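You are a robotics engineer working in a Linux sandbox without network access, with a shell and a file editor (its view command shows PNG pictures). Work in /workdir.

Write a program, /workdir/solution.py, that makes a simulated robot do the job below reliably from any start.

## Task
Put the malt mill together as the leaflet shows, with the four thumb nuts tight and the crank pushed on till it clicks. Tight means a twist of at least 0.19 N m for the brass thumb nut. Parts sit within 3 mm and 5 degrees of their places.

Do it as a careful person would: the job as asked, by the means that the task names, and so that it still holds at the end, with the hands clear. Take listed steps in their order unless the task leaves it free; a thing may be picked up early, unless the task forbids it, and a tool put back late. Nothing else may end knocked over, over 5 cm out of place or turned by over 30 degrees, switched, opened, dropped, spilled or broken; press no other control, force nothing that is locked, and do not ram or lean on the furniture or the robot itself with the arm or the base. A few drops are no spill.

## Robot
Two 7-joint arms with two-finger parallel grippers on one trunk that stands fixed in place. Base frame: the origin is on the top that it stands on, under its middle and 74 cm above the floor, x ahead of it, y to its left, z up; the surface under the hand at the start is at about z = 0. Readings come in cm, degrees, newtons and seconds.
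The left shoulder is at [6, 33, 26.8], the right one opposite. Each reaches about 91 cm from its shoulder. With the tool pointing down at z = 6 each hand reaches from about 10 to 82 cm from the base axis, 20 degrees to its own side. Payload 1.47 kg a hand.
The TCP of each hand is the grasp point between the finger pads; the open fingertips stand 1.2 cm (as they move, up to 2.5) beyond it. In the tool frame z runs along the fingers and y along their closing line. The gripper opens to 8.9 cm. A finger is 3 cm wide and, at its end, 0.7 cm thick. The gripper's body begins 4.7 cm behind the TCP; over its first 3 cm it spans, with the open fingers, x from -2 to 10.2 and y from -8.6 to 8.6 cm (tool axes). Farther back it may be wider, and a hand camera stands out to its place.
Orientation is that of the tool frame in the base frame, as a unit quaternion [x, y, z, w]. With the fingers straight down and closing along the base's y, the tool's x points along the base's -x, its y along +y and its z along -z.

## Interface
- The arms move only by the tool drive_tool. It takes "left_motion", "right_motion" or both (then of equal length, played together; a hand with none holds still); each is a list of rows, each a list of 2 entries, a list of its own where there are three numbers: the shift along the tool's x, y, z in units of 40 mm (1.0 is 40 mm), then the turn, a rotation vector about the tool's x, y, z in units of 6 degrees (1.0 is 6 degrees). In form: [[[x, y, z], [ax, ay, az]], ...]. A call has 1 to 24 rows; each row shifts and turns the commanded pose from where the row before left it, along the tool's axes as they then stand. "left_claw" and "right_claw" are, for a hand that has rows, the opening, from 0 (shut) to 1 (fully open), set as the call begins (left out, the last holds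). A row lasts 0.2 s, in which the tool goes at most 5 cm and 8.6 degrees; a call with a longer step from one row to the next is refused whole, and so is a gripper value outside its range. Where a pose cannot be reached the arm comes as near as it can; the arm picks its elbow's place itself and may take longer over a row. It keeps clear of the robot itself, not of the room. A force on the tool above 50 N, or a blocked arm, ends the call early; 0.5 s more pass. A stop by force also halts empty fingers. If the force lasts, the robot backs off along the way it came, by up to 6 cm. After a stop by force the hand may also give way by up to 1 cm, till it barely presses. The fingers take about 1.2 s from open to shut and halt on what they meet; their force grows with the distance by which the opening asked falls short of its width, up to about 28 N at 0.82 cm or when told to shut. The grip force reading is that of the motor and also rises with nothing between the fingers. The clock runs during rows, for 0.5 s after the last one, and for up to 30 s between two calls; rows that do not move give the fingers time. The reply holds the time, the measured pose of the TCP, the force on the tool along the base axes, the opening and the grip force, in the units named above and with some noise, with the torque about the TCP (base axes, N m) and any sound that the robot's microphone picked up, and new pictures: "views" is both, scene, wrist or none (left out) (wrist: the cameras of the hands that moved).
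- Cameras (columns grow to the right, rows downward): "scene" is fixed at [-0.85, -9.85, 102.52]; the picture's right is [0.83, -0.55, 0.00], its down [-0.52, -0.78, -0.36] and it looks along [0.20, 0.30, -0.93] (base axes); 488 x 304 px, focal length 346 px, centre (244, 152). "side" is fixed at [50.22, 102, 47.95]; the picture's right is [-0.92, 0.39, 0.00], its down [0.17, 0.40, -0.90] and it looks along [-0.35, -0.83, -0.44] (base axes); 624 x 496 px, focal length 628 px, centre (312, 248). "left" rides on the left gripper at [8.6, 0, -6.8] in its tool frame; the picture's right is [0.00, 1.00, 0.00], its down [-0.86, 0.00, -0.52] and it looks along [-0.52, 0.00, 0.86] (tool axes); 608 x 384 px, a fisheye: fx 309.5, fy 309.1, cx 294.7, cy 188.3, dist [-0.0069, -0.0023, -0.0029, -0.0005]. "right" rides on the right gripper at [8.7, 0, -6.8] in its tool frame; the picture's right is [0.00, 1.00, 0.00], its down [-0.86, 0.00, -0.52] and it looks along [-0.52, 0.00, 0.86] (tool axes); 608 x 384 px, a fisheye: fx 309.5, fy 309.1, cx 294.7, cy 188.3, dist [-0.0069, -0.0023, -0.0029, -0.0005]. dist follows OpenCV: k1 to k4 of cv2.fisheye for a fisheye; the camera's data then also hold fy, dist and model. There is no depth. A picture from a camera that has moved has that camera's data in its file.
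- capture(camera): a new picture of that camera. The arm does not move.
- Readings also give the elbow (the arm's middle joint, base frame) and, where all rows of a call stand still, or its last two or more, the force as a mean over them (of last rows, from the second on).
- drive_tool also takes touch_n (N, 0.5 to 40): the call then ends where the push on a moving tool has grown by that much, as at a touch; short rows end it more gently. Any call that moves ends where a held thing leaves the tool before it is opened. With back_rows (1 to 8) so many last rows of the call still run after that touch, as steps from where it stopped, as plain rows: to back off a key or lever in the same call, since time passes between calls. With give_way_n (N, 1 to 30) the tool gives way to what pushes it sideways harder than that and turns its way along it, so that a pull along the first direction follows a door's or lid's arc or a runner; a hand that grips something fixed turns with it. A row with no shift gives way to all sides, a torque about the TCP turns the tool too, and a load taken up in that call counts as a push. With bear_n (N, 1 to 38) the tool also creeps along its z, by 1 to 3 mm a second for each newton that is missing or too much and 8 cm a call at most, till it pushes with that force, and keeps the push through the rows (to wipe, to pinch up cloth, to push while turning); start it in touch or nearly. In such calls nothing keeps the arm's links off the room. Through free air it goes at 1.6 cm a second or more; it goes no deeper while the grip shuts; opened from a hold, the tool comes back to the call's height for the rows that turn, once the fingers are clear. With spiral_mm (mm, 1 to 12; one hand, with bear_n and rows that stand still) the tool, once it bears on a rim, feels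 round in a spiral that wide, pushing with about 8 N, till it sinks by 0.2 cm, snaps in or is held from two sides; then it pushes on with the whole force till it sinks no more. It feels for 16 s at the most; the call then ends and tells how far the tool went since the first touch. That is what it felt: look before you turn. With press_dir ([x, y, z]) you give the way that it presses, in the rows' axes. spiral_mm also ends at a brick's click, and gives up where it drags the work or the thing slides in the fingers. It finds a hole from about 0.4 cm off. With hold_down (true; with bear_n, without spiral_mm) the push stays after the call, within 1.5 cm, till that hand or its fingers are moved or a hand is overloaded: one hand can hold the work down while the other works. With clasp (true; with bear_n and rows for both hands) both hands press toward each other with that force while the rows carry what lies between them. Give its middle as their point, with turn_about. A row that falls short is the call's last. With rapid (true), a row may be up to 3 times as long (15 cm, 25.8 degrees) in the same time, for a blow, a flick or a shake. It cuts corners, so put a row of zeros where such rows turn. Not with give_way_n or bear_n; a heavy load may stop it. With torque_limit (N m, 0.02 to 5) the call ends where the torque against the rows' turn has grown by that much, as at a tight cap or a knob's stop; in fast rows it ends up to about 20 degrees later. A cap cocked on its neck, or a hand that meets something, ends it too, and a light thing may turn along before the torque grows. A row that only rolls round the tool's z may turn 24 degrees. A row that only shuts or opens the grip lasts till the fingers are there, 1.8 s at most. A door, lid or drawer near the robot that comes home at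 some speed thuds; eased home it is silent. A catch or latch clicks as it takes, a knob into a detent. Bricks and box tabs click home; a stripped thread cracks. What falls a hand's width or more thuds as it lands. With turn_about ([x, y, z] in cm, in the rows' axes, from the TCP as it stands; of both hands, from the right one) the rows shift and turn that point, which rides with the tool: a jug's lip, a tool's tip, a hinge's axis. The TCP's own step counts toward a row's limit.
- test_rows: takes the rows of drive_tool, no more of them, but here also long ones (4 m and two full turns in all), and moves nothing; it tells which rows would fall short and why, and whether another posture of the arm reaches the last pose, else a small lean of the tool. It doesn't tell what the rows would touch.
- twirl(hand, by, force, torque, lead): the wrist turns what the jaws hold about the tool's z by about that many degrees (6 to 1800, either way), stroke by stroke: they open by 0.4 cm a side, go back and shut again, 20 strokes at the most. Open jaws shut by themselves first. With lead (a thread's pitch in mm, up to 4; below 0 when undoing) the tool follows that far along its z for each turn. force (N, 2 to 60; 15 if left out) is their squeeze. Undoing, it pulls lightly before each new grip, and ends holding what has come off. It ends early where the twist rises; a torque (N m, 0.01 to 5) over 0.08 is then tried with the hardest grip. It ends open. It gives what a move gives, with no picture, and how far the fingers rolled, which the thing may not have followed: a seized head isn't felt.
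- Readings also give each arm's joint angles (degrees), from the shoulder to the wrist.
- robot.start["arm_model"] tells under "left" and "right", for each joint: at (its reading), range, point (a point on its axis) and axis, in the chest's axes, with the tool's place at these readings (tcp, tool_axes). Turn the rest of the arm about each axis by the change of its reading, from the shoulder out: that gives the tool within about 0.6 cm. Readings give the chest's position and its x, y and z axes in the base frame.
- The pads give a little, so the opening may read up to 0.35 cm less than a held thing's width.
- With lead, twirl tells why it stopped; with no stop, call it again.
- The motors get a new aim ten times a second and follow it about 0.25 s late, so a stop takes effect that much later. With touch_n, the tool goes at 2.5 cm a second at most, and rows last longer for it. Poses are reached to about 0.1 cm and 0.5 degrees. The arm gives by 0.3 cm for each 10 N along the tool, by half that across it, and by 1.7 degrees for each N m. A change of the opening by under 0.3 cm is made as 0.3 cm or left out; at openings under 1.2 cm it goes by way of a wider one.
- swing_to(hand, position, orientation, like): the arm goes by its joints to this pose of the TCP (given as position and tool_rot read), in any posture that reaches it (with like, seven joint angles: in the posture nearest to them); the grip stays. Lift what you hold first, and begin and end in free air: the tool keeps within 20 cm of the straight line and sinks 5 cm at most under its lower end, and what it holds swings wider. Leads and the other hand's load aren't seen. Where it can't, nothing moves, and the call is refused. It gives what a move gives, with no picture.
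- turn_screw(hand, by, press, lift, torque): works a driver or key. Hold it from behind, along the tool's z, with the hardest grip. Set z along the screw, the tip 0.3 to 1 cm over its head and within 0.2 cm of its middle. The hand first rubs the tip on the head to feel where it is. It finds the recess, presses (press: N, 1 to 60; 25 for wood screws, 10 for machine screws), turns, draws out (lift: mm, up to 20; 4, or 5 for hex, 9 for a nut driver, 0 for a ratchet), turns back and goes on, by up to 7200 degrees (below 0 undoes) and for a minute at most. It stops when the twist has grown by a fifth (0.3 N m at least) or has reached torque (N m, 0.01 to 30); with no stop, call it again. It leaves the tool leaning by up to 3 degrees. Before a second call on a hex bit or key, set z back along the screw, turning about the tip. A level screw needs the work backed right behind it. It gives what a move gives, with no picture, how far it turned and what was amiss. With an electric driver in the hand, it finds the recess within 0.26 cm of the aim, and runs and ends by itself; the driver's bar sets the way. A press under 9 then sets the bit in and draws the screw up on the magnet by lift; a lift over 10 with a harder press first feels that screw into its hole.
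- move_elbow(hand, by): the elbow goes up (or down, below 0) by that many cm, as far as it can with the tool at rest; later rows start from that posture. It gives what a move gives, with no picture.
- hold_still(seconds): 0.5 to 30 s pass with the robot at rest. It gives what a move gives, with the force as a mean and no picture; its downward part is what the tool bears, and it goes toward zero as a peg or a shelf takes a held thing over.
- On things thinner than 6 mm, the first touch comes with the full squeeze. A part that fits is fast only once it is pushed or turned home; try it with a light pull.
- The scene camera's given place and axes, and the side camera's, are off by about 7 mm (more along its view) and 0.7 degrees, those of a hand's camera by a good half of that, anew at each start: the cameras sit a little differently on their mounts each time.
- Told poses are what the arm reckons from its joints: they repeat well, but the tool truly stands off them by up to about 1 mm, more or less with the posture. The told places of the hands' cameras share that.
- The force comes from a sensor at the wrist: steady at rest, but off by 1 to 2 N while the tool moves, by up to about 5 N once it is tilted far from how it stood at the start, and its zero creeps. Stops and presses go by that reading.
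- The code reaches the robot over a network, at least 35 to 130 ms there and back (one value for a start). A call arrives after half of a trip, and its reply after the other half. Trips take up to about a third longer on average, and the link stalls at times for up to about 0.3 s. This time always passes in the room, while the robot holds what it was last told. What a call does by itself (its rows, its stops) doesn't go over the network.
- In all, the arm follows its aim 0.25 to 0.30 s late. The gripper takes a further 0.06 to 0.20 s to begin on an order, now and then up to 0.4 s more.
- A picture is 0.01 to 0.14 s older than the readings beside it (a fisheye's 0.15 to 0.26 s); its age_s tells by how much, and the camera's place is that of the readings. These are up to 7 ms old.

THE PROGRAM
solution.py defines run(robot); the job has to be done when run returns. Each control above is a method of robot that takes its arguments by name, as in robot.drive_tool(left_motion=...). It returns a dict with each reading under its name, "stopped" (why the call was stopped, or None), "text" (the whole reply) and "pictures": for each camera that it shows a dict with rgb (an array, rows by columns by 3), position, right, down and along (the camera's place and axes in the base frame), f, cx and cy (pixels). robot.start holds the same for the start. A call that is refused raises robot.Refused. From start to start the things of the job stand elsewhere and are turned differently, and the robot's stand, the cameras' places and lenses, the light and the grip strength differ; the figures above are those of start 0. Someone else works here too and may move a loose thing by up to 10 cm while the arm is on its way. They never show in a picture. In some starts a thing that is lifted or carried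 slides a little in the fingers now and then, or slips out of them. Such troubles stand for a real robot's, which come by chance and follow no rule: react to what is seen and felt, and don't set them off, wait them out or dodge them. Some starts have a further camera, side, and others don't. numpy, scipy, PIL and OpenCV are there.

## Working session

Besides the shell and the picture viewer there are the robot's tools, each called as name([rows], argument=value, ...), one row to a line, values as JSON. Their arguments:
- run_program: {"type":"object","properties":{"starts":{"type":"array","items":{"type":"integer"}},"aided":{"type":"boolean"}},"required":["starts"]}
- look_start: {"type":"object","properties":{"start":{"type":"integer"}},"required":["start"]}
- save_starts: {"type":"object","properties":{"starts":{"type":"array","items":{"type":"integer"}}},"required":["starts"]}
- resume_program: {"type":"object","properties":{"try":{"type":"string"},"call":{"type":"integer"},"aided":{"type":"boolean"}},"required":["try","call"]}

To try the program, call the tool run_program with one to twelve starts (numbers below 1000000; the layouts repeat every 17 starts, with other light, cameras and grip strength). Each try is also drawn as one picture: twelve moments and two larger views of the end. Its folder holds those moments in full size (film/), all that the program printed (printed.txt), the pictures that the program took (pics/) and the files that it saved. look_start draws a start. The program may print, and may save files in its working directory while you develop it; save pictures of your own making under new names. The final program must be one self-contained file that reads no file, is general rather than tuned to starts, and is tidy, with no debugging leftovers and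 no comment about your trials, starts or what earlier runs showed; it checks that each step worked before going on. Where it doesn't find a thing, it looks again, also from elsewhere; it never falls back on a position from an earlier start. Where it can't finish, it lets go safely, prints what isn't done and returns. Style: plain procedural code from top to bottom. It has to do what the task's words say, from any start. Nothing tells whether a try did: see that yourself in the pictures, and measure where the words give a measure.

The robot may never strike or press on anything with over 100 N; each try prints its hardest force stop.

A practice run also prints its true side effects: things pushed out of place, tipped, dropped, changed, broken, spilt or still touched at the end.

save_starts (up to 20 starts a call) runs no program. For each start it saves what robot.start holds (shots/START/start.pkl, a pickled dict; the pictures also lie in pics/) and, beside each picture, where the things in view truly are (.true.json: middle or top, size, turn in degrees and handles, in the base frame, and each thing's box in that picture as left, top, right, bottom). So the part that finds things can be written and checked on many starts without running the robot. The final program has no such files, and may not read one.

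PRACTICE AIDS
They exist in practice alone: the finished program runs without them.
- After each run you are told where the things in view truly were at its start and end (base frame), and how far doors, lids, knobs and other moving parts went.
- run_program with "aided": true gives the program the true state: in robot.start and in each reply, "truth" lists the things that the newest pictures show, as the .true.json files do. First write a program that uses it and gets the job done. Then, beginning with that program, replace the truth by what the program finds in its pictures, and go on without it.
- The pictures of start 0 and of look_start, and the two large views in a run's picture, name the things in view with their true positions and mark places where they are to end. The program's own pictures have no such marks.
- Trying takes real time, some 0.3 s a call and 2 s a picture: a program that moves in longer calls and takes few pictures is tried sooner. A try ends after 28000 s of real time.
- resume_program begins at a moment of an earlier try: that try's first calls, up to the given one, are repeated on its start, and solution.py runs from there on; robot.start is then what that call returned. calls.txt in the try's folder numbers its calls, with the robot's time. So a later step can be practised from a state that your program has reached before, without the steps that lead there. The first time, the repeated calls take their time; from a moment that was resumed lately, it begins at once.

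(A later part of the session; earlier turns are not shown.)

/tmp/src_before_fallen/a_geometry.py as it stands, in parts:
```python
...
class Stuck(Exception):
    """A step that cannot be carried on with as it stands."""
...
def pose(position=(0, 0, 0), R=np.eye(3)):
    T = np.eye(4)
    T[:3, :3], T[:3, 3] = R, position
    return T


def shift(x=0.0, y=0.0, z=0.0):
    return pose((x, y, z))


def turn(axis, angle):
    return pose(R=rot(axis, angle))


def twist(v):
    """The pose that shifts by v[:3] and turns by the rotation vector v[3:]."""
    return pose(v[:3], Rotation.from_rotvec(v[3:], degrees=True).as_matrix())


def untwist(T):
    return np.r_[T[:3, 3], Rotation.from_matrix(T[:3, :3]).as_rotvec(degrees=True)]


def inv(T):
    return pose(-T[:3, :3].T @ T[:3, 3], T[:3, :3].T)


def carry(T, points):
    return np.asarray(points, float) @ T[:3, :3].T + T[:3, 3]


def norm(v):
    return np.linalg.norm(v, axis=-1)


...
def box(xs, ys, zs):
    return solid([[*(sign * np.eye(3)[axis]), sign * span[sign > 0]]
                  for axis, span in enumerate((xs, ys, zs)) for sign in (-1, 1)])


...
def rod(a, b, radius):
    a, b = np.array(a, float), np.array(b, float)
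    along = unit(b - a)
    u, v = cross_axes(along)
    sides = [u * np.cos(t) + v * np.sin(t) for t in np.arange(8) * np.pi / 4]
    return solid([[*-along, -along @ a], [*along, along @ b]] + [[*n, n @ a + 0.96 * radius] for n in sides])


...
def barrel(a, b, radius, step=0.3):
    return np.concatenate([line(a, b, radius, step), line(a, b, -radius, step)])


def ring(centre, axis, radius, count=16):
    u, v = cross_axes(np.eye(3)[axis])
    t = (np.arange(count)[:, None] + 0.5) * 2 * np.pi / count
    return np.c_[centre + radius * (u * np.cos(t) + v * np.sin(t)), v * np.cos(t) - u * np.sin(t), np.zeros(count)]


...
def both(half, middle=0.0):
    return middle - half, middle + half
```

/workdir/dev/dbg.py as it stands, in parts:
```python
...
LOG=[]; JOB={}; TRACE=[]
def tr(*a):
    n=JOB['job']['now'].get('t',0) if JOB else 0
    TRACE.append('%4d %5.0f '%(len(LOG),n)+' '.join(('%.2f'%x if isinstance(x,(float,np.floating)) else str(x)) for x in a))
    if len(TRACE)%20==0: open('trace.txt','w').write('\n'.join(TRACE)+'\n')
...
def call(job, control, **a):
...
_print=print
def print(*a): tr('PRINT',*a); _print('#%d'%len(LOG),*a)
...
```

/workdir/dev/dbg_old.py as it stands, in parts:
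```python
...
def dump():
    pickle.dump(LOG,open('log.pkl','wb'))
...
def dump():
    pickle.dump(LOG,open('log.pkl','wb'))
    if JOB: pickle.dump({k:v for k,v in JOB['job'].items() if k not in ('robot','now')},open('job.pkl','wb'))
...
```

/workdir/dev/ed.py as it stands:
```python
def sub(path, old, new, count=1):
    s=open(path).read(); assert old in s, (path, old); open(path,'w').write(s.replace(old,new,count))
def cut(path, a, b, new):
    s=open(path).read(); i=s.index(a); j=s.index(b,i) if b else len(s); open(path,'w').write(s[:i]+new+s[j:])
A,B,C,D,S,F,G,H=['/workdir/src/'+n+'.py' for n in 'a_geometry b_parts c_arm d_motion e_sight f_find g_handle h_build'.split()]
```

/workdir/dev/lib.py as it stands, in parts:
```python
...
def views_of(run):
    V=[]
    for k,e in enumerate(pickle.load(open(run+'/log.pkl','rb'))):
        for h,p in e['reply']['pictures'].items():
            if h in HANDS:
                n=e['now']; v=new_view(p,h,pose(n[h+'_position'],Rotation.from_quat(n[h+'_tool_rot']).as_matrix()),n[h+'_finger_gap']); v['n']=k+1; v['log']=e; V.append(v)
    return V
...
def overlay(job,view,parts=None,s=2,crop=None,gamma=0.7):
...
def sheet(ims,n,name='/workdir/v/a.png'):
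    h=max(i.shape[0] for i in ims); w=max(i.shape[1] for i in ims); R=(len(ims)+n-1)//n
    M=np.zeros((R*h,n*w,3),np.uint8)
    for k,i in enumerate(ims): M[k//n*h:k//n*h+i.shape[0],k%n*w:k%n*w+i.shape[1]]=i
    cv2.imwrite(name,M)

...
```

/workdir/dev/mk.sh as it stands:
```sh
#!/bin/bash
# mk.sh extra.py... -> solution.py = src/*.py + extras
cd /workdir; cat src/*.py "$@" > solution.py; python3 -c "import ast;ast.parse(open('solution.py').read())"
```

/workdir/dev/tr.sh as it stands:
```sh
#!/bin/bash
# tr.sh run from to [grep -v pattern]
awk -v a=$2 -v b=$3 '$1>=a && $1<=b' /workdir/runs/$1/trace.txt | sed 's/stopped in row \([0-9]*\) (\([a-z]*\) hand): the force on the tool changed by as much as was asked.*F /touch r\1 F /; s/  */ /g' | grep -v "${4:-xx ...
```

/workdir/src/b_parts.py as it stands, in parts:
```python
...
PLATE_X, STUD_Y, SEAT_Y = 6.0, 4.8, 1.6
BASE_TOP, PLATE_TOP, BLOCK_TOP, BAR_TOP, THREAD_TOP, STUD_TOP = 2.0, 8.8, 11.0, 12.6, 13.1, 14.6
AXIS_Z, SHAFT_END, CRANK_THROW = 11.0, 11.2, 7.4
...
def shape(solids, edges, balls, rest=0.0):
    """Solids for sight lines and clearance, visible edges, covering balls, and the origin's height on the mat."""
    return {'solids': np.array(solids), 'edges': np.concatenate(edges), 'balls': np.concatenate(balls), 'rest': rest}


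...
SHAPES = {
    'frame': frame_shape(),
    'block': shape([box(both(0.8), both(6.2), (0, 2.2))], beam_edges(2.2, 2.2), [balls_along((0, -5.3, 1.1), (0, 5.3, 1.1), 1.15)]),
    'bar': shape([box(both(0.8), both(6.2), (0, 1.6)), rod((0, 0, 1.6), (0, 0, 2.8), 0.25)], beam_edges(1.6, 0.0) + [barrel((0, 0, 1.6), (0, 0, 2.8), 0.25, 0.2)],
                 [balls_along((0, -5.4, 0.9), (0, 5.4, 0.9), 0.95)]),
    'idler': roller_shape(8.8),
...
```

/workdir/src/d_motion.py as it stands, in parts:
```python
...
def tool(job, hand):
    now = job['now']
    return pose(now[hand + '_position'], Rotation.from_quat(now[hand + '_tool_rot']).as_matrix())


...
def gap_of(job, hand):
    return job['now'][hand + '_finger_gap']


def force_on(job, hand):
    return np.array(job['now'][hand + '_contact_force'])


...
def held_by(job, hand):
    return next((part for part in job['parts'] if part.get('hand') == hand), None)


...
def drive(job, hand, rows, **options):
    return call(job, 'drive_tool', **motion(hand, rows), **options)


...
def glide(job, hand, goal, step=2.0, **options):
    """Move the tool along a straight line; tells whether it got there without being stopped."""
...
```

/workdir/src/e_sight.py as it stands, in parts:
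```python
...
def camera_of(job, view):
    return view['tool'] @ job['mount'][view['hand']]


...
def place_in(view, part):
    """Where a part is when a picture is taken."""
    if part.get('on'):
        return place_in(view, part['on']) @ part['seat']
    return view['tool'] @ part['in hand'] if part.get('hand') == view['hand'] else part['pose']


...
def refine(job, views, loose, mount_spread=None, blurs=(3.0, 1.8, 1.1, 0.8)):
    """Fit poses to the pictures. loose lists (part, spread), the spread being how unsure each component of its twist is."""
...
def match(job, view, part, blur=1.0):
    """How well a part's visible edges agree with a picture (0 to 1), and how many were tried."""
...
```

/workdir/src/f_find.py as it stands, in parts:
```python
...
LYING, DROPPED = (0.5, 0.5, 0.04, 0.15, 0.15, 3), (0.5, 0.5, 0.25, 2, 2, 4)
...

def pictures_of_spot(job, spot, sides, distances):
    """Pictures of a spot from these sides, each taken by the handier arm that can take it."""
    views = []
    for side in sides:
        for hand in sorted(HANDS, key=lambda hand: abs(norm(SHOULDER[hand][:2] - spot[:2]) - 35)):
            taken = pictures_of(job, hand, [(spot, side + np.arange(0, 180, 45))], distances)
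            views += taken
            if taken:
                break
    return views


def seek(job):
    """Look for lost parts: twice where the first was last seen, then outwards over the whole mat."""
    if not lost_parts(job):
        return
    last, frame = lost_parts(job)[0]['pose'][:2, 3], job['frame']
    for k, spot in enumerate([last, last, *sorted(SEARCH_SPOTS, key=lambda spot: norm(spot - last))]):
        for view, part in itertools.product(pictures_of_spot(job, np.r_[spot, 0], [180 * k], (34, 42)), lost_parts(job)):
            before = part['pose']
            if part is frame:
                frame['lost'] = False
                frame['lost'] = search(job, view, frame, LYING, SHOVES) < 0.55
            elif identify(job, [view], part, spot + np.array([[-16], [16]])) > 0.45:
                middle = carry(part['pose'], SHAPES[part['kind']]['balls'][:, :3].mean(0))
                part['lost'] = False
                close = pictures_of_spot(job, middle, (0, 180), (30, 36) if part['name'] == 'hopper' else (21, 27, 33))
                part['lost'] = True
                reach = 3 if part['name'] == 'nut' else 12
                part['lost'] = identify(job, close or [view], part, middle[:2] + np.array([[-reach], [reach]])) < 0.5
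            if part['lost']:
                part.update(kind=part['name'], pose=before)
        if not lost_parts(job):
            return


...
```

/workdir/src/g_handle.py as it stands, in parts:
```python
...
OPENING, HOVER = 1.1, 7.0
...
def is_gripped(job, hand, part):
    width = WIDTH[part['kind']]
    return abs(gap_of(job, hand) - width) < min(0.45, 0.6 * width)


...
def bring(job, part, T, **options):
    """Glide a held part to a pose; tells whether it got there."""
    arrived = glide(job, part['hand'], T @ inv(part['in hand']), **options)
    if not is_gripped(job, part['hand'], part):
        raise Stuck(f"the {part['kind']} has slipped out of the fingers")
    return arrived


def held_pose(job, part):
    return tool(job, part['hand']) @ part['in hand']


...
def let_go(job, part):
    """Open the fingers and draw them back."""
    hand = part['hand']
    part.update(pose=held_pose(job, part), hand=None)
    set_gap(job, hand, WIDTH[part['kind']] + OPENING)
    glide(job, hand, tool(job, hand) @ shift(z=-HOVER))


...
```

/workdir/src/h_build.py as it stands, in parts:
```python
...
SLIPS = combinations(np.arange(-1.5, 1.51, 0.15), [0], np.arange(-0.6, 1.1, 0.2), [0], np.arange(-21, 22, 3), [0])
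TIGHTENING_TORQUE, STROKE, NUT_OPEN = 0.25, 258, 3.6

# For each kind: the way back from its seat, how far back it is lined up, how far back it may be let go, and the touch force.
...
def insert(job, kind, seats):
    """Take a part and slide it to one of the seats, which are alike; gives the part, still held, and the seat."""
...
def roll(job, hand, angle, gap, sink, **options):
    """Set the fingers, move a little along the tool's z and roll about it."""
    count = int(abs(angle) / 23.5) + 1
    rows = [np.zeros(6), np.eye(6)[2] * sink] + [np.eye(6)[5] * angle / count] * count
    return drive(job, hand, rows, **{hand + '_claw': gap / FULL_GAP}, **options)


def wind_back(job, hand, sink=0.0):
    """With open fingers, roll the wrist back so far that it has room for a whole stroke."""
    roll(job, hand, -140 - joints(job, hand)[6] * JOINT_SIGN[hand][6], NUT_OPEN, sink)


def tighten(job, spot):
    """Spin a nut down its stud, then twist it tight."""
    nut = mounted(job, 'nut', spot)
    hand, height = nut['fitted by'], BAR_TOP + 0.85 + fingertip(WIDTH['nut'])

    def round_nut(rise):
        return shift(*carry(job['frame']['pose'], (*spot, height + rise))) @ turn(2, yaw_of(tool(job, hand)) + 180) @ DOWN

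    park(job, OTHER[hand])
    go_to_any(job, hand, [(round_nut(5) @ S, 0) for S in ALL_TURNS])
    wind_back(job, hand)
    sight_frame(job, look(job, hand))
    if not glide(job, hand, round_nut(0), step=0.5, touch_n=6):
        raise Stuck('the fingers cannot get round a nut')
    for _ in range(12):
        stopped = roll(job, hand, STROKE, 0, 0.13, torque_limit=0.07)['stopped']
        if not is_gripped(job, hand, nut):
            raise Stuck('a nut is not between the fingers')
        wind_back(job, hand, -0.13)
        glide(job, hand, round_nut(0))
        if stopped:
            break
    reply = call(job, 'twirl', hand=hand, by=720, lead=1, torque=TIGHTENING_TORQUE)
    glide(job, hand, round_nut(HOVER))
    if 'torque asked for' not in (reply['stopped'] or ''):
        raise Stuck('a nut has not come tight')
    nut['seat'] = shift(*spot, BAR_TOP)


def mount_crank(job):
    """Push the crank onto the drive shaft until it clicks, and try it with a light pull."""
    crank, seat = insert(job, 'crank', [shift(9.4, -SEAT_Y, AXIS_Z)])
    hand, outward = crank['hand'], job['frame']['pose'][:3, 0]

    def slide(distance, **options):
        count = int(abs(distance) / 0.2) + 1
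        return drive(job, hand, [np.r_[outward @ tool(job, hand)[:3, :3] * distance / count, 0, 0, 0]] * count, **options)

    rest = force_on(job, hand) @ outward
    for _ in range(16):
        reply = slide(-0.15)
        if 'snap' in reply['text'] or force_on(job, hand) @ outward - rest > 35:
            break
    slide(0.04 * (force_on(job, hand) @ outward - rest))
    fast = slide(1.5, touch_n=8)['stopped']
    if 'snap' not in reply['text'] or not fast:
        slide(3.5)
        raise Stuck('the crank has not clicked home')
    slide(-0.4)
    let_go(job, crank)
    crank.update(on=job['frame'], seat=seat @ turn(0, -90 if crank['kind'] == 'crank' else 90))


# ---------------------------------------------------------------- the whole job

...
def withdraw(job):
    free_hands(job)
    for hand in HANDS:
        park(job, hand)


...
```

```bash
cd /workdir; python3 - <<'EOF'
exec(open('dev/ed.py').read())
cut(H,'def mount_crank(job):','# ---------------------------------------------------------------- the whole job','''def load_on_hub(job, crank):
    """The force and the moment that the hand feels at the crank's hub, in the mill's axes, and the hub's pose in these axes."""
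    hand = crank['hand']
    hub = pose(carry(held_pose(job, crank), (0.9, 0, 0)), job['frame']['pose'][:3, :3])
    force = force_on(job, hand)
    moment = job['now'][hand + '_ft_torque'] + np.cross(tool(job, hand)[:3, 3] - hub[:3, 3], force) / 100
    return np.r_[force @ hub[:3, :3], moment @ hub[:3, :3]], hub


def bear_on_hub(job, crank, rest, pushes):
    """Step towards each push along the shaft, giving way to what would cock the hub; stops at a click and tells of it."""
    for push in pushes:
        load, hub = load_on_hub(job, crank)
        step = np.clip((load - rest - np.eye(6)[0] * push) * HUB_GIVE, -HUB_STEP, HUB_STEP)
        seen = inv(tool(job, crank['hand'])) @ hub
        if 'snap' in drive(job, crank['hand'], [untwist(seen @ twist(step) @ inv(seen))])['text']:
            return True
    return False


def mount_crank(job):
    """Push the crank onto the drive shaft until it clicks, and try it with a light pull."""
    crank, seat = insert(job, 'crank', [shift(9.4, -SEAT_Y, AXIS_Z)])
    rest = load_on_hub(job, crank)[0]
    if not bear_on_hub(job, crank, rest, np.linspace(5, 30, 26)):
        bring(job, crank, shift(*4 * job['frame']['pose'][:3, 0]) @ held_pose(job, crank), step=0.4)
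        raise Stuck('the crank has not clicked home')
    bear_on_hub(job, crank, rest, [-3] * 9)
    if load_on_hub(job, crank)[0][0] - rest[0] > -1.5:
        raise Stuck('the crank is not fast')
    let_go(job, crank)
    crank.update(on=job['frame'], seat=seat @ turn(0, -90 if crank['kind'] == 'crank' else 90))


''')
sub(H,"TIGHTENING_TORQUE, STROKE, NUT_OPEN = 0.25, 258, 3.6\n","TIGHTENING_TORQUE, STROKE, NUT_OPEN = 0.28, 258, 3.6\nHUB_GIVE, HUB_STEP = np.array([0.05, 0, 0, 0, 1.5, 1.5]), np.array([0.3, 0, 0, 0, 1, 1])\n")
cut(H,"    for _ in range(12):\n        stopped = roll","def load_on_hub",'''    for _ in range(14):
        stopped = roll(job, hand, STROKE, 0, 0.13, torque_limit=0.07)['stopped']
        if not is_gripped(job, hand, nut):
            raise Stuck('a nut is not between the fingers')
        wind_back(job, hand, -0.13)
        glide(job, hand, round_nut(0))
        if stopped:
            if 'torque asked for' in (call(job, 'twirl', hand=hand, by=240, lead=1, torque=TIGHTENING_TORQUE)['stopped'] or ''):
                glide(job, hand, round_nut(HOVER))
                nut['seat'] = shift(*spot, BAR_TOP)
                return
            wind_back(job, hand)
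            glide(job, hand, round_nut(0))
    raise Stuck('a nut has not come tight')


''')
sub(F,"def pictures_of_spot(job, spot, sides, distances):","def pictures_of_spot(job, spot, sides, distances, tilts):")
sub(F,"[(spot, side + np.arange(0, 180, 45))], distances)","[(spot, side + np.arange(0, 180, 45))], distances, tilts)")
sub(F,"[180 * k], (34, 42))","[180 * k], (34, 42), (20, 5))")
sub(F,"else (21, 27, 33))","else (21, 27, 33), (-10, 0, 15))")
EOF
cat > dev/res.py <<'EOF'

def resumed(robot,run,n):
    L=pickle.load(open(f'/workdir/runs/{run}/log.pkl','rb'))
    job=L[n]['job']; job.update(robot=robot,now=robot.start,frame=job['parts'][0]); JOB['job']=job
    return job
def guarded(f):
    def g(robot):
        try: f(robot)
        except Exception: _print(traceback.format_exc()[-1500:]); tr(traceback.format_exc())
        finally:
            open('trace.txt','w').write('\n'.join(TRACE)+'\n'); pickle.dump(LOG,open('log.pkl','wb'))
    return g
EOF
cat > dev/e1.py <<'EOF'

_loh=load_on_hub
def load_on_hub(job,crank):
    l,h=_loh(job,crank); tr('  load',l,carry(inv(job['frame']['pose']),h[:3,3]),gap_of(job,crank['hand'])); return l,h
@guarded
def run(robot):
    job=resumed(robot,'019_start124',499)
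    crank, seat = insert(job, 'crank', [shift(9.4, -SEAT_Y, AXIS_Z)])
    for k in range(3):
        rest = load_on_hub(job, crank)[0]
        tr('clicked',bear_on_hub(job, crank, rest, np.linspace(5, 30, 26)))
        bear_on_hub(job, crank, rest, [-3] * 9)
        tr('pulled')
        if k==2: break
        for p in range(4,25):
            bear_on_hub(job, crank, rest, [-p])
            if 'pop' in job['now']['text']: break
        bear_on_hub(job, crank, rest, [0,0,0,2,2,2,2])
        tr('again')
    let_go(job,crank); withdraw(job)
EOF
dev/mk.sh dev/dbg.py dev/res.py dev/e1.py
```

```text
(no output)
```

resume_program(try="019_start124", call=499)

```text
start 124: the program ran to its end; ended at 1280 s after 174 calls; force stops 0; side effects: none; picture: runs/020_start124/film.png
truly, at the start (base frame, cm): mill frame middle [25.4, 13.3, 7.3], turned -174.0 degrees; bronze bearing block middle [29.3, 29.8, 1.1], turned -5.0 degrees; black bearing bar middle [42.1, 17.8, 1.4], turned -171.0 degrees; bronze bearing block middle [33.5, 39.9, 1.1], turned -89.0 degrees; black bearing bar middle [41.8, 51.5, 1.4], turned -1.0 degrees; long drive roller middle [21.0, -9.4, 2.2], turned -167.0 degrees; short idler roller middle [27.6, -6.7, 2.2], turned -167.0 degrees; grain hopper middle [29.0, 54.1, 5.0], turned -118.0 degrees; brass thumb nut middle [20.3, 35.4, 0.9], turned -107.0 degrees; brass thumb nut middle [12.3, 19.7, 0.9], turned -63.0 degrees; brass thumb nut middle [40.7, 6.7, 0.9], turned 168.0 degrees; brass thumb nut middle [7.7, -0.3, 0.9], turned -142.0 degrees; red handled crank middle [40.0, -3.0, 1.2], turned 4.0 degrees; mill leaflet middle [56.5, 15.9, 13.3], turned -90.0 degrees; red banded airlock middle [42.2, 68.5,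 5.5], turned 90.0 degrees; white airlock bell middle [34.7, 68.5, 2.1], turned 90.0 degrees
truly, at the end (base frame, cm): mill frame middle [25.4, 19.4, 7.3], turned -50.0 degrees; bronze bearing block middle [21.5, 24.0, 9.9], turned 130.0 degrees; black bearing bar middle [21.5, 24.0, 12.4], turned 130.0 degrees; bronze bearing block middle [29.3, 14.8, 9.9], turned -50.0 degrees; black bearing bar middle [29.3, 14.9, 12.4], turned -50.0 degrees; long drive roller middle [24.9, 17.7, 11.0], turned -139.0 degrees; short idler roller middle [26.8, 20.3, 11.0], turned -139.0 degrees; grain hopper middle [25.6, 19.4, 17.6], turned -50.0 degrees; brass thumb nut middle [25.6, 11.7, 13.4], turned -179.0 degrees; brass thumb nut middle [33.0, 17.9, 13.4], turned 107.0 degrees; brass thumb nut middle [17.9, 20.9, 13.4], turned -146.0 degrees; brass thumb nut middle [25.2, 27.1, 13.4], turned -94.0 degrees; red handled crank middle [33.3, 8.0, 7.3], turned 41.0 degrees; red bung middle [20.7, 75.5, 1.6], turned 90.0 degrees; yellow bung middle [20.7, 68.5, 1.6], turned 90.0 degrees; yellow dust cap middle [28.0, 75.5, 0.6], turned 90.0 degrees
```

```bash
cd /workdir; dev/tr.sh 020_start124 10 100 | cut -c1-110
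```

```text
 10 1107 took crank right 2.40 27.10
 13 1110 search crank 0.66 [-0.05 0.05 0.07 1.44 -1.31 -0.25]
 13 1110 match sight_frame frame 0.60 89 [28.02 16.08 0.01] -59.8
 15 1113 search crank 0.69 [-0.18 0.03 0.25 0.33 3.02 0.25]
 15 1113 match sight_frame frame 0.74 306 [27.98 16.03 0.04] -59.4
 17 1115 search crank 0.72 [-0.15 0.02 0.15 -0.08 2.91 0.27]
 17 1115 match sight_frame frame 0.66 226 [27.86 16.13 0.01] -58.6
 19 1118 STOP touch r5 F [0.8, 0.4, -0.1] T [-0.14, 0.1, 0.08]
 20 1138 text: the right tool went since the first touch: [-0.1, 0.11, 0.1]
 20 1138 inserted [-0.15 0.15 -0.46 3.99 -0.52 0.13] F [ 5.08 -0.17 -3.27] T [-0.22, -0.16, 0.18]
 20 1138 load [ 5.08 -0.17 -3.27 -0.21 0.07 -0.2 ] [10.15 -1.45 10.55] 2.40
 20 1138 load [ 5.08 -0.17 -3.27 -0.21 0.07 -0.2 ] [10.15 -1.45 10.55] 2.40
 21 1139 load [ 8.65 0.11 -3.55 -0.24 0.21 -0.27] [10.12 -1.44 10.56] 2.40
 22 1140 load [ 8.69 -0.39 -2.25 -0.15 0.12 -0.31] [10.1 -1.43 10.54] 2.40
 23 1140 load [10.37 0.81 -3.54 -0.21 0.24 -0.3 ] [10.06 -1.4 10.55] 2.40
 24 1141 load [11.48 0.72 -2.84 -0.22 0.1 -0.26] [10.03 -1.39 10.52] 2.40
 25 1142 load [12.44 0.95 -2.63 -0.21 0.11 -0.26] [ 9.98 -1.38 10.5 ] 2.40
 26 1143 load [13.44 1.05 -2.63 -0.22 0.16 -0.26] [ 9.9 -1.35 10.49] 2.44
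 27 1144 load [13.89 0.65 -2.52 -0.21 0.08 -0.25] [ 9.87 -1.34 10.5 ] 2.44
 28 1145 load [15.48 1.91 -2.42 -0.24 0.13 -0.25] [ 9.86 -1.33 10.48] 2.44
 29 1146 load [16.39 2.06 -2.71 -0.24 0.13 -0.25] [ 9.78 -1.28 10.54] 2.44
 30 1146 load [16.6 2.4 -1.71 -0.23 0.07 -0.24] [ 9.6 -1.18 10.6 ] 2.52
 31 1147 load [17.76 2.98 -1.21 -0.23 0.08 -0.27] [ 9.55 -1.18 10.66] 2.52
 32 1148 load [18.69 2.76 -1. -0.21 0.09 -0.37] [ 9.5 -1.17 10.72] 2.52
 33 1149 load [19.96 1.99 0.21 -0.18 0.04 -0.44] [ 9.41 -1.1 10.74] 2.56
 34 1150 text: heard: snap
 34 1150 clicked True
 34 1150 load [21.52 3.38 -0.89 -0.27 0.14 -0.49] [ 9.3 -1.03 10.79] 2.60
 35 1151 load [18.94 2.61 0.4 -0.21 0.08 -0.42] [ 9.34 -1.05 10.77] 2.56
 36 1152 load [16.15 2.09 0.69 -0.2 0.11 -0.2 ] [ 9.42 -1.12 10.76] 2.52
 37 1153 load [12.35 2.19 0.36 -0.21 0.01 -0.19] [ 9.44 -1.13 10.77] 2.52
 38 1154 load [10.45 1.58 0.65 -0.22 -0.01 -0.17] [ 9.54 -1.25 10.74] 2.48
 39 1155 load [ 6.44 2.28 -0.77 -0.26 -0.04 0.04] [ 9.58 -1.32 10.74] 2.44
 40 1156 load [ 3.6 1.67 -0.49 -0.24 -0.18 0.1 ] [ 9.64 -1.4 10.74] 2.44
 41 1156 load [ 4.24 0.81 -0.18 -0.24 0.03 -0.04] [ 9.66 -1.35 10.73] 2.40
 42 1157 load [ 2.57 1.13 -0.69 -0.2 0.01 0.02] [ 9.66 -1.38 10.74] 2.40
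 43 1158 pulled
 43 1158 load [ 2.6 0.4 -1.79 -0.23 0.09 -0.14] [ 9.71 -1.39 10.74] 2.40
 44 1159 load [ 2.52 0.45 -1.99 -0.23 0.09 -0.14] [ 9.71 -1.39 10.74] 2.40
 45 1160 load [-0.64 -1.25 -1.4 -0.24 -0.05 -0.05] [ 9.71 -1.4 10.75] 2.40
 46 1161 load [-0.72 -1.2 -1.4 -0.25 -0.04 -0.02] [ 9.72 -1.41 10.75] 2.40
 47 1162 load [-1.74 -1.16 -2.61 -0.27 0.04 -0.04] [ 9.79 -1.44 10.73] 2.40
 48 1163 load [-1.57 -1.27 -2.5 -0.25 0.01 -0.04] [ 9.8 -1.43 10.74] 2.40
 49 1164 load [-2.5 -3.16 -1.5 -0.21 -0.09 -0.19] [ 9.84 -1.47 10.73] 2.40
 50 1164 load [-3.81 -1.66 -2.62 -0.18 -0.08 -0.05] [ 9.89 -1.46 10.73] 2.40
 51 1165 load [-4.03 -3.16 -1.71 -0.19 -0.13 -0.21] [ 9.91 -1.46 10.73] 2.40
 52 1166 load [-4.52 -2.63 -2.42 -0.19 0.08 -0.18] [ 9.97 -1.44 10.77] 2.40
 53 1167 load [-4.13 -1.23 -2.92 -0.18 0.12 -0.09] [10.19 -1.47 10.75] 2.40
 54 1168 load [-6.53 -2.46 -1.73 -0.19 -0.02 -0.07] [10.22 -1.48 10.73] 2.40
 55 1169 load [-9.16 -1.79 -2.65 -0.23 -0.02 0.16] [10.23 -1.49 10.75] 2.40
 56 1170 load [-9.58 -1.53 -2.85 -0.24 0.06 0.06] [10.3 -1.53 10.77] 2.44
 57 1171 load [-9.43 -3.97 -2.54 -0.2 0.08 -0.17] [10.34 -1.57 10.8 ] 2.44
 58 1172 load [-11.82 -4.03 -2.45 -0.22 0.02 -0.01] [10.36 -1.58 10.83] 2.44
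 59 1172 load [-13.28 -4.31 -2.06 -0.25 -0.02 0.01] [10.41 -1.57 10.87] 2.44
 60 1173 load [-13.47 -4.43 -1.36 -0.23 -0.04 -0.02] [10.46 -1.61 10.82] 2.48
 61 1174 load [-14.4 -3.86 -2.87 -0.24 0.14 0.15] [10.53 -1.65 10.84] 2.48
 62 1175 load [-13.91 -5.92 -1.76 -0.22 0.03 -0.01] [10.62 -1.7 10.82] 2.52
 63 1176 load [-16.7 -5.5 -1.78 -0.21 0.01 0.21] [10.65 -1.72 10.83] 2.52
 64 1177 load [-15.99 -4.53 -1.68 -0.25 0.03 0.3 ] [10.82 -1.68 10.87] 2.52
 65 1178 load [-11.42 -5.68 -1.34 -0.2 0.13 -0.14] [10.85 -1.69 10.84] 2.52
 66 1179 load [-7.73 -6.53 -1.02 -0.21 0. -0.54] [10.88 -1.74 10.83] 2.52
 67 1180 load [-3.25 -6.68 -0.99 -0.2 0.11 -0.6 ] [10.83 -1.65 10.8 ] 2.52
 68 1180 load [-0.6 -5.61 -1.58 -0.19 0.22 -0.67] [10.76 -1.56 10.71] 2.48
 69 1181 load [ 1.78 -4.6 -1.97 -0.19 0.18 -0.68] [10.68 -1.49 10.69] 2.48
 70 1182 load [ 4.02 -3.04 -2.36 -0.24 0.22 -0.63] [10.6 -1.42 10.67] 2.44
 71 1183 again
 71 1183 load [ 4.15 -2.65 -2.77 -0.23 0.23 -0.47] [10.54 -1.38 10.69] 2.44
 71 1183 load [ 4.15 -2.65 -2.77 -0.23 0.23 -0.47] [10.54 -1.38 10.69] 2.44
 72 1184 load [ 7.74 -3.09 -2.64 -0.23 0.29 -0.77] [10.52 -1.36 10.66] 2.40
 73 1185 load [ 7.67 -1.29 -3.05 -0.24 0.19 -0.53] [10.46 -1.33 10.68] 2.40
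 74 1186 load [ 5.08 -1.11 -2.37 -0.21 0.09 -0.44] [10.07 -1.33 10.69] 2.40
 75 1186 load [ 9.18 -1.51 -3.34 -0.23 0.28 -0.66] [10.07 -1.33 10.69] 2.40
 76 1187 load [11.63 -2.3 -2.62 -0.21 0.21 -0.8 ] [10.02 -1.29 10.65] 2.40
 77 1188 load [11.95 -2.15 -2.62 -0.25 0.19 -0.67] [ 9.98 -1.25 10.65] 2.40
 78 1189 load [13.81 0.12 -3.32 -0.29 0.27 -0.63] [ 9.95 -1.17 10.63] 2.40
 79 1190 load [14.11 -0.53 -2.72 -0.23 0.11 -0.58] [ 9.93 -1.16 10.62] 2.40
 80 1191 load [14.94 1.42 -2.02 -0.32 0.22 -0.54] [ 9.8 -1.09 10.68] 2.44
 81 1192 load [16.22 0.64 -1.61 -0.29 0.21 -0.7 ] [ 9.79 -1.08 10.72] 2.44
 82 1193 load [17.59 0.39 -0.6 -0.26 0.2 -0.75] [ 9.77 -1.05 10.73] 2.44
 83 1194 load [18.8 1.41 -1. -0.27 0.21 -0.72] [ 9.73 -1.03 10.73] 2.44
 84 1194 load [19.62 1.61 -0.59 -0.29 0.18 -0.63] [ 9.6 -0.92 10.8 ] 2.48
 85 1195 load [19.62 3.13 -1.4 -0.29 0.21 -0.59] [ 9.56 -0.9 10.82] 2.48
 86 1196 load [20.33 4.11 -0.6 -0.2 0.13 -0.6 ] [ 9.38 -0.78 10.87] 2.52
 87 1197 load [21.96 3.93 0.41 -0.16 0.11 -0.68] [ 9.39 -0.79 10.88] 2.52
 88 1198 load [13.5 4.06 -0.04 -0.2 -0.02 -0.14] [ 8.49 -0.89 10.94] 2.52
 89 1199 load [16.9 2.92 0.39 -0.25 0.12 -0.42] [ 8.51 -0.88 10.96] 2.48
 90 1200 load [20.57 3.37 0.01 -0.27 0.19 -0.53] [ 8.46 -0.82 10.94] 2.52
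 91 1201 load [22.31 4.3 0.71 -0.24 0.17 -0.59] [ 8.28 -0.67 10.94] 2.52
 92 1202 load [22.44 4.34 1.11 -0.11 0.01 -0.64] [ 8.03 -0.68 10.95] 2.52
 93 1203 load [22.13 5.35 -0.09 -0.29 0.21 -0.54] [ 7.61 -0.64 10.97] 2.52
 94 1204 load [22.27 5.38 0.41 -0.29 0.17 -0.46] [ 7.35 -0.61 11.01] 2.52
 95 1204 load [14.96 4.93 0.17 -0.22 -0.04 -0.12] [ 6.53 -0.75 10.99] 2.52
 96 1205 load [19.31 4.38 1.1 -0.27 0.17 -0.48] [ 6.57 -0.77 10.94] 2.48
 97 1206 clicked False
 97 1206 load [20.78 5.24 0.1 -0.25 0.14 -0.46] [ 6.38 -0.7 10.99] 2.52
 98 1207 load [16.77 6.16 -0.03 -0.25 0.02 -0.19] [ 6.39 -0.72 10.97] 2.52
 99 1208 load [14.29 4.98 0.36 -0.22 0.11 -0.22] [ 6.42 -0.75 10.96] 2.48
 100 1209 load [10.08 5.56 -0.26 -0.24 0.07 -0.05] [ 6.45 -0.79 10.97] 2.48
```

```bash
cd /workdir; python3 - <<'EOF'
exec(open('/workdir/dev/lib.py').read())
V=views_of('/workdir/runs/020_start124'); L=pickle.load(open('/workdir/runs/020_start124/log.pkl','rb'))
ims=[]
for v in V:
    if v['n'] not in (13,15): continue
    job=L[v['n']]['job']; part=held_by(job,'right'); print(v['n'],match(job,v,part))
    ims.append(overlay(job,v,[part],s=3,crop=12,gamma=0.5))
sheet(ims,2)
EOF
```

```text
13 (np.float64(0.6552650116281615), 168)
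15 (np.float64(0.6895689629887973), 158)
```

View /workdir/v/a.png

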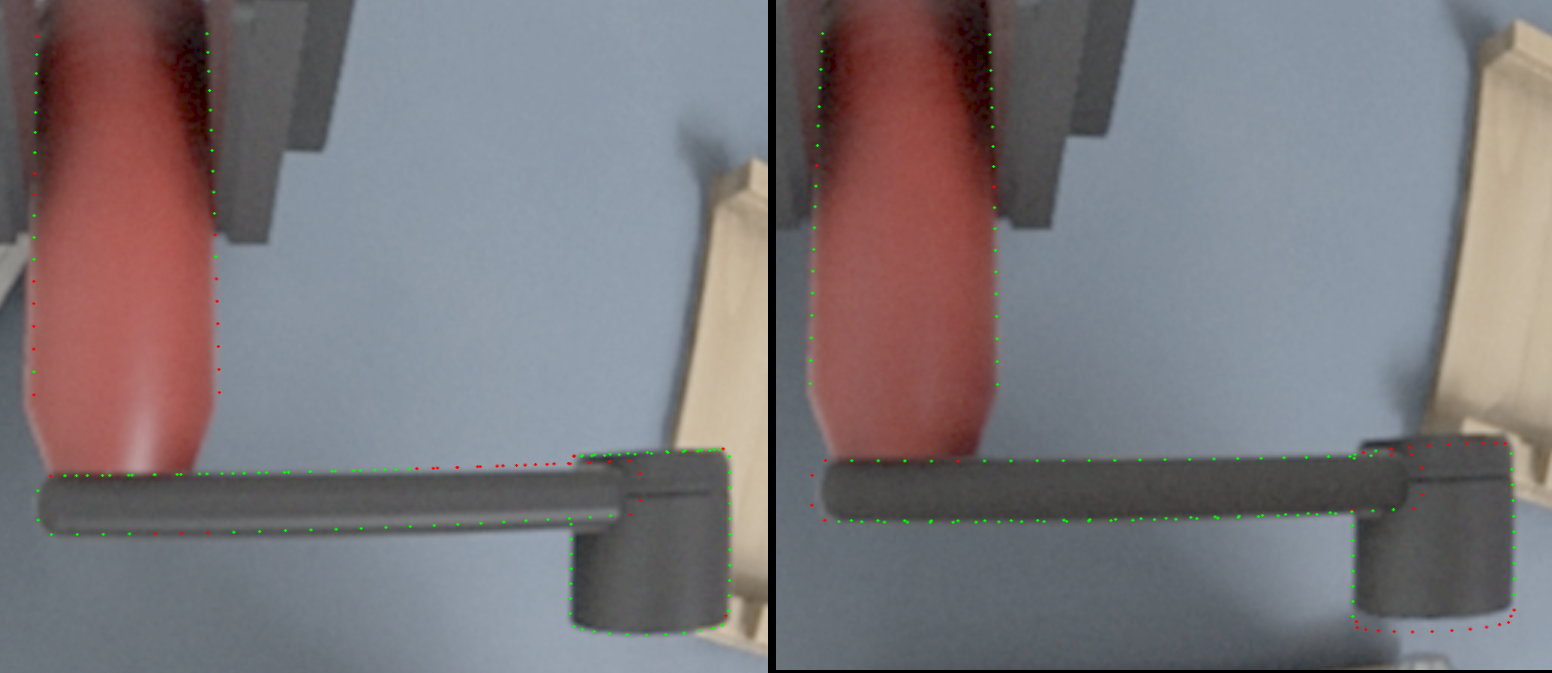

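```bash
cd /workdir; cat > dev/k1.py <<'EOF'
exec(open('/workdir/dev/lib.py').read())
import copy
def model(p):
    x0,x1,h,r,y0,y1=p['x0'],p['x1'],p['h'],p['r'],p['y0'],p['y1']
    hub=((p['c'],0,0),(p['L']-p['c'],0,0),p['R']); grip=((p['g0'],CRANK_THROW,0),(p['g1'],CRANK_THROW,0),p['G'])
    rails=[barrel((x,y0+0.5,z),(x,y1-0.3,z),r) for x in (x0+r,x1-r) for z in both(h-r)]+[barrel((x,y,r-h),(x,y,h-r),r) for x in (x0+r,x1-r) for y in [y1-r]]+[barrel((x0+r,y1-r,z),(x1-r,y1-r,z),r,0.15) for z in both(h-r)]
    k=0.3*r
    return shape([rod((0.03,0,0),(p['L']-0.03,0,0),p['R']),rod((2.9,CRANK_THROW,0),(p['E']-0.4,CRANK_THROW,0),p['G']),box((x0+k-0.05,x1-k+0.05),(y0,y1-k+0.05),both(h-k+0.05))],
       [barrel(*hub,step=0.2),barrel(*grip),*rails,ring((0,0,0),0,p['R0'],28),ring((p['L'],0,0),0,p['R1'],28),ring((p['E'],CRANK_THROW,0),0,p['RE'],20)],[SHAPES['crank']['balls']],rest=1.2)
P=dict(x0=1.6,x1=2.3,h=0.9,r=0.2,y0=0.7,y1=8.4,c=0.1,L=2.4,R=1.2,R0=1.15,R1=1.15,g0=3.2,g1=8.6,G=1.2,E=9.2,RE=0.92)
D=[]
for run in ('019_start121','019_start122','019_start124','019_start125'):
    V=views_of('/workdir/runs/'+run); L=pickle.load(open(f'/workdir/runs/{run}/log.pkl','rb'))
    for v in V:
        if v['n']>=len(L): continue
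        job=L[v['n']]['job']; part=next(p for p in job['parts'] if p['name']=='crank')
        if part.get('on') or part.get('lost') or part.get('hand') not in (None,v['hand']): continue
        if norm(camera_of(job,v)[:3,3]-place_in(v,part)[:3,3])<21 and match(job,v,part)[1]>120 and match(job,v,part)[0]>0.45:
            v.pop('log'); job['parts']=[part]; D.append((job,v,part,run))
held=[d for d in D if d[2].get('hand')]; lying=[d for d in D if not d[2].get('hand')]; print(len(held),len(lying))
D=held[::3]+lying[::3]
def score(keep=False,show=False):
    s=[]
    for job,v,part,run in D:
        key='in hand' if part.get('hand') else 'pose'; T=part[key]
        refine(job,[v],[(part,(0.3,0.04,0.1,3,3,0.4) if part.get('hand') else LYING)],blurs=(2.5,1.3,0.8)); s.append(match(job,v,part)[0])
        if not keep: part[key]=T
    if show: print(np.round(s,2))
    return np.mean(s)
print('old',score(show=True))
if __name__=='__main__':
  for rnd in range(3):
    for k in ('r','h','x0','x1','y1','L','R','R0','R1','G','E','RE'):
        res=[]
        for d in np.array((-2,-1,0,1,2))*(0.05,0.03,0.015)[rnd]:
            SHAPES['crank']=model({**P,k:P[k]+d}); res.append((score(),d))
        P[k]+=max(res)[1]
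    SHAPES['crank']=model(P); print(score(True,True),{k:round(float(v),3) for k,v in P.items()},flush=True)
  sheet([overlay(job,v,[part],s=2,crop=12,gamma=0.5) for job,v,part,_ in (D[0],D[3],D[5],D[-1],D[-3],D[-6])],3)
EOF
time python3 dev/k1.py
```

```text
32 29
[0.63 0.66 0.59 0.7  0.58 0.7  0.59 0.72 0.71 0.73 0.72 0.55 0.69 0.6  0.69 0.7  0.59 0.69 0.74 0.72 0.73]
old 0.6679300812823682
[0.74 0.77 0.69 0.83 0.71 0.73 0.67 0.77 0.72 0.71 0.73 0.61 0.82 0.83 0.74 0.72 0.66 0.74 0.74 0.77 0.75]
0.7356447563621106 {'x0': 1.55, 'x1': 2.25, 'h': 0.85, 'r': 0.2, 'y0': 0.7, 'y1': 8.4, 'c': 0.1, 'L': 2.45, 'R': 1.2, 'R0': 1.05, 'R1': 1.1, 'g0': 3.2, 'g1': 8.6, 'G': 1.2, 'E': 9.3, 'RE': 0.92}
[0.71 0.79 0.72 0.85 0.73 0.82 0.69 0.82 0.77 0.81 0.81 0.69 0.84 0.78 0.75 0.74 0.65 0.77 0.78 0.8  0.78]
0.7667445118359701 {'x0': 1.52, 'x1': 2.25, 'h': 0.85, 'r': 0.14, 'y0': 0.7, 'y1': 8.34, 'c': 0.1, 'L': 2.45, 'R': 1.2, 'R0': 0.99, 'R1': 1.1, 'g0': 3.2, 'g1': 8.6, 'G': 1.2, 'E': 9.33, 'RE': 0.89}
[0.72 0.81 0.74 0.88 0.74 0.82 0.7  0.84 0.82 0.83 0.83 0.66 0.85 0.83 0.76 0.73 0.63 0.79 0.76 0.8  0.78]
0.7776020274006916 {'x0': 1.505, 'x1': 2.25, 'h': 0.85, 'r': 0.155, 'y0': 0.7, 'y1': 8.355, 'c': 0.1, 'L': 2.45, 'R': 1.185, 'R0': 0.96, 'R1': 1.085, 'g0': 3.2, 'g1': 8.6, 'G': 1.215, 'E': 9.33, 'RE': 0.89}
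real	1m5.166s
user	1m1.602s
sys	0m1.390s
```

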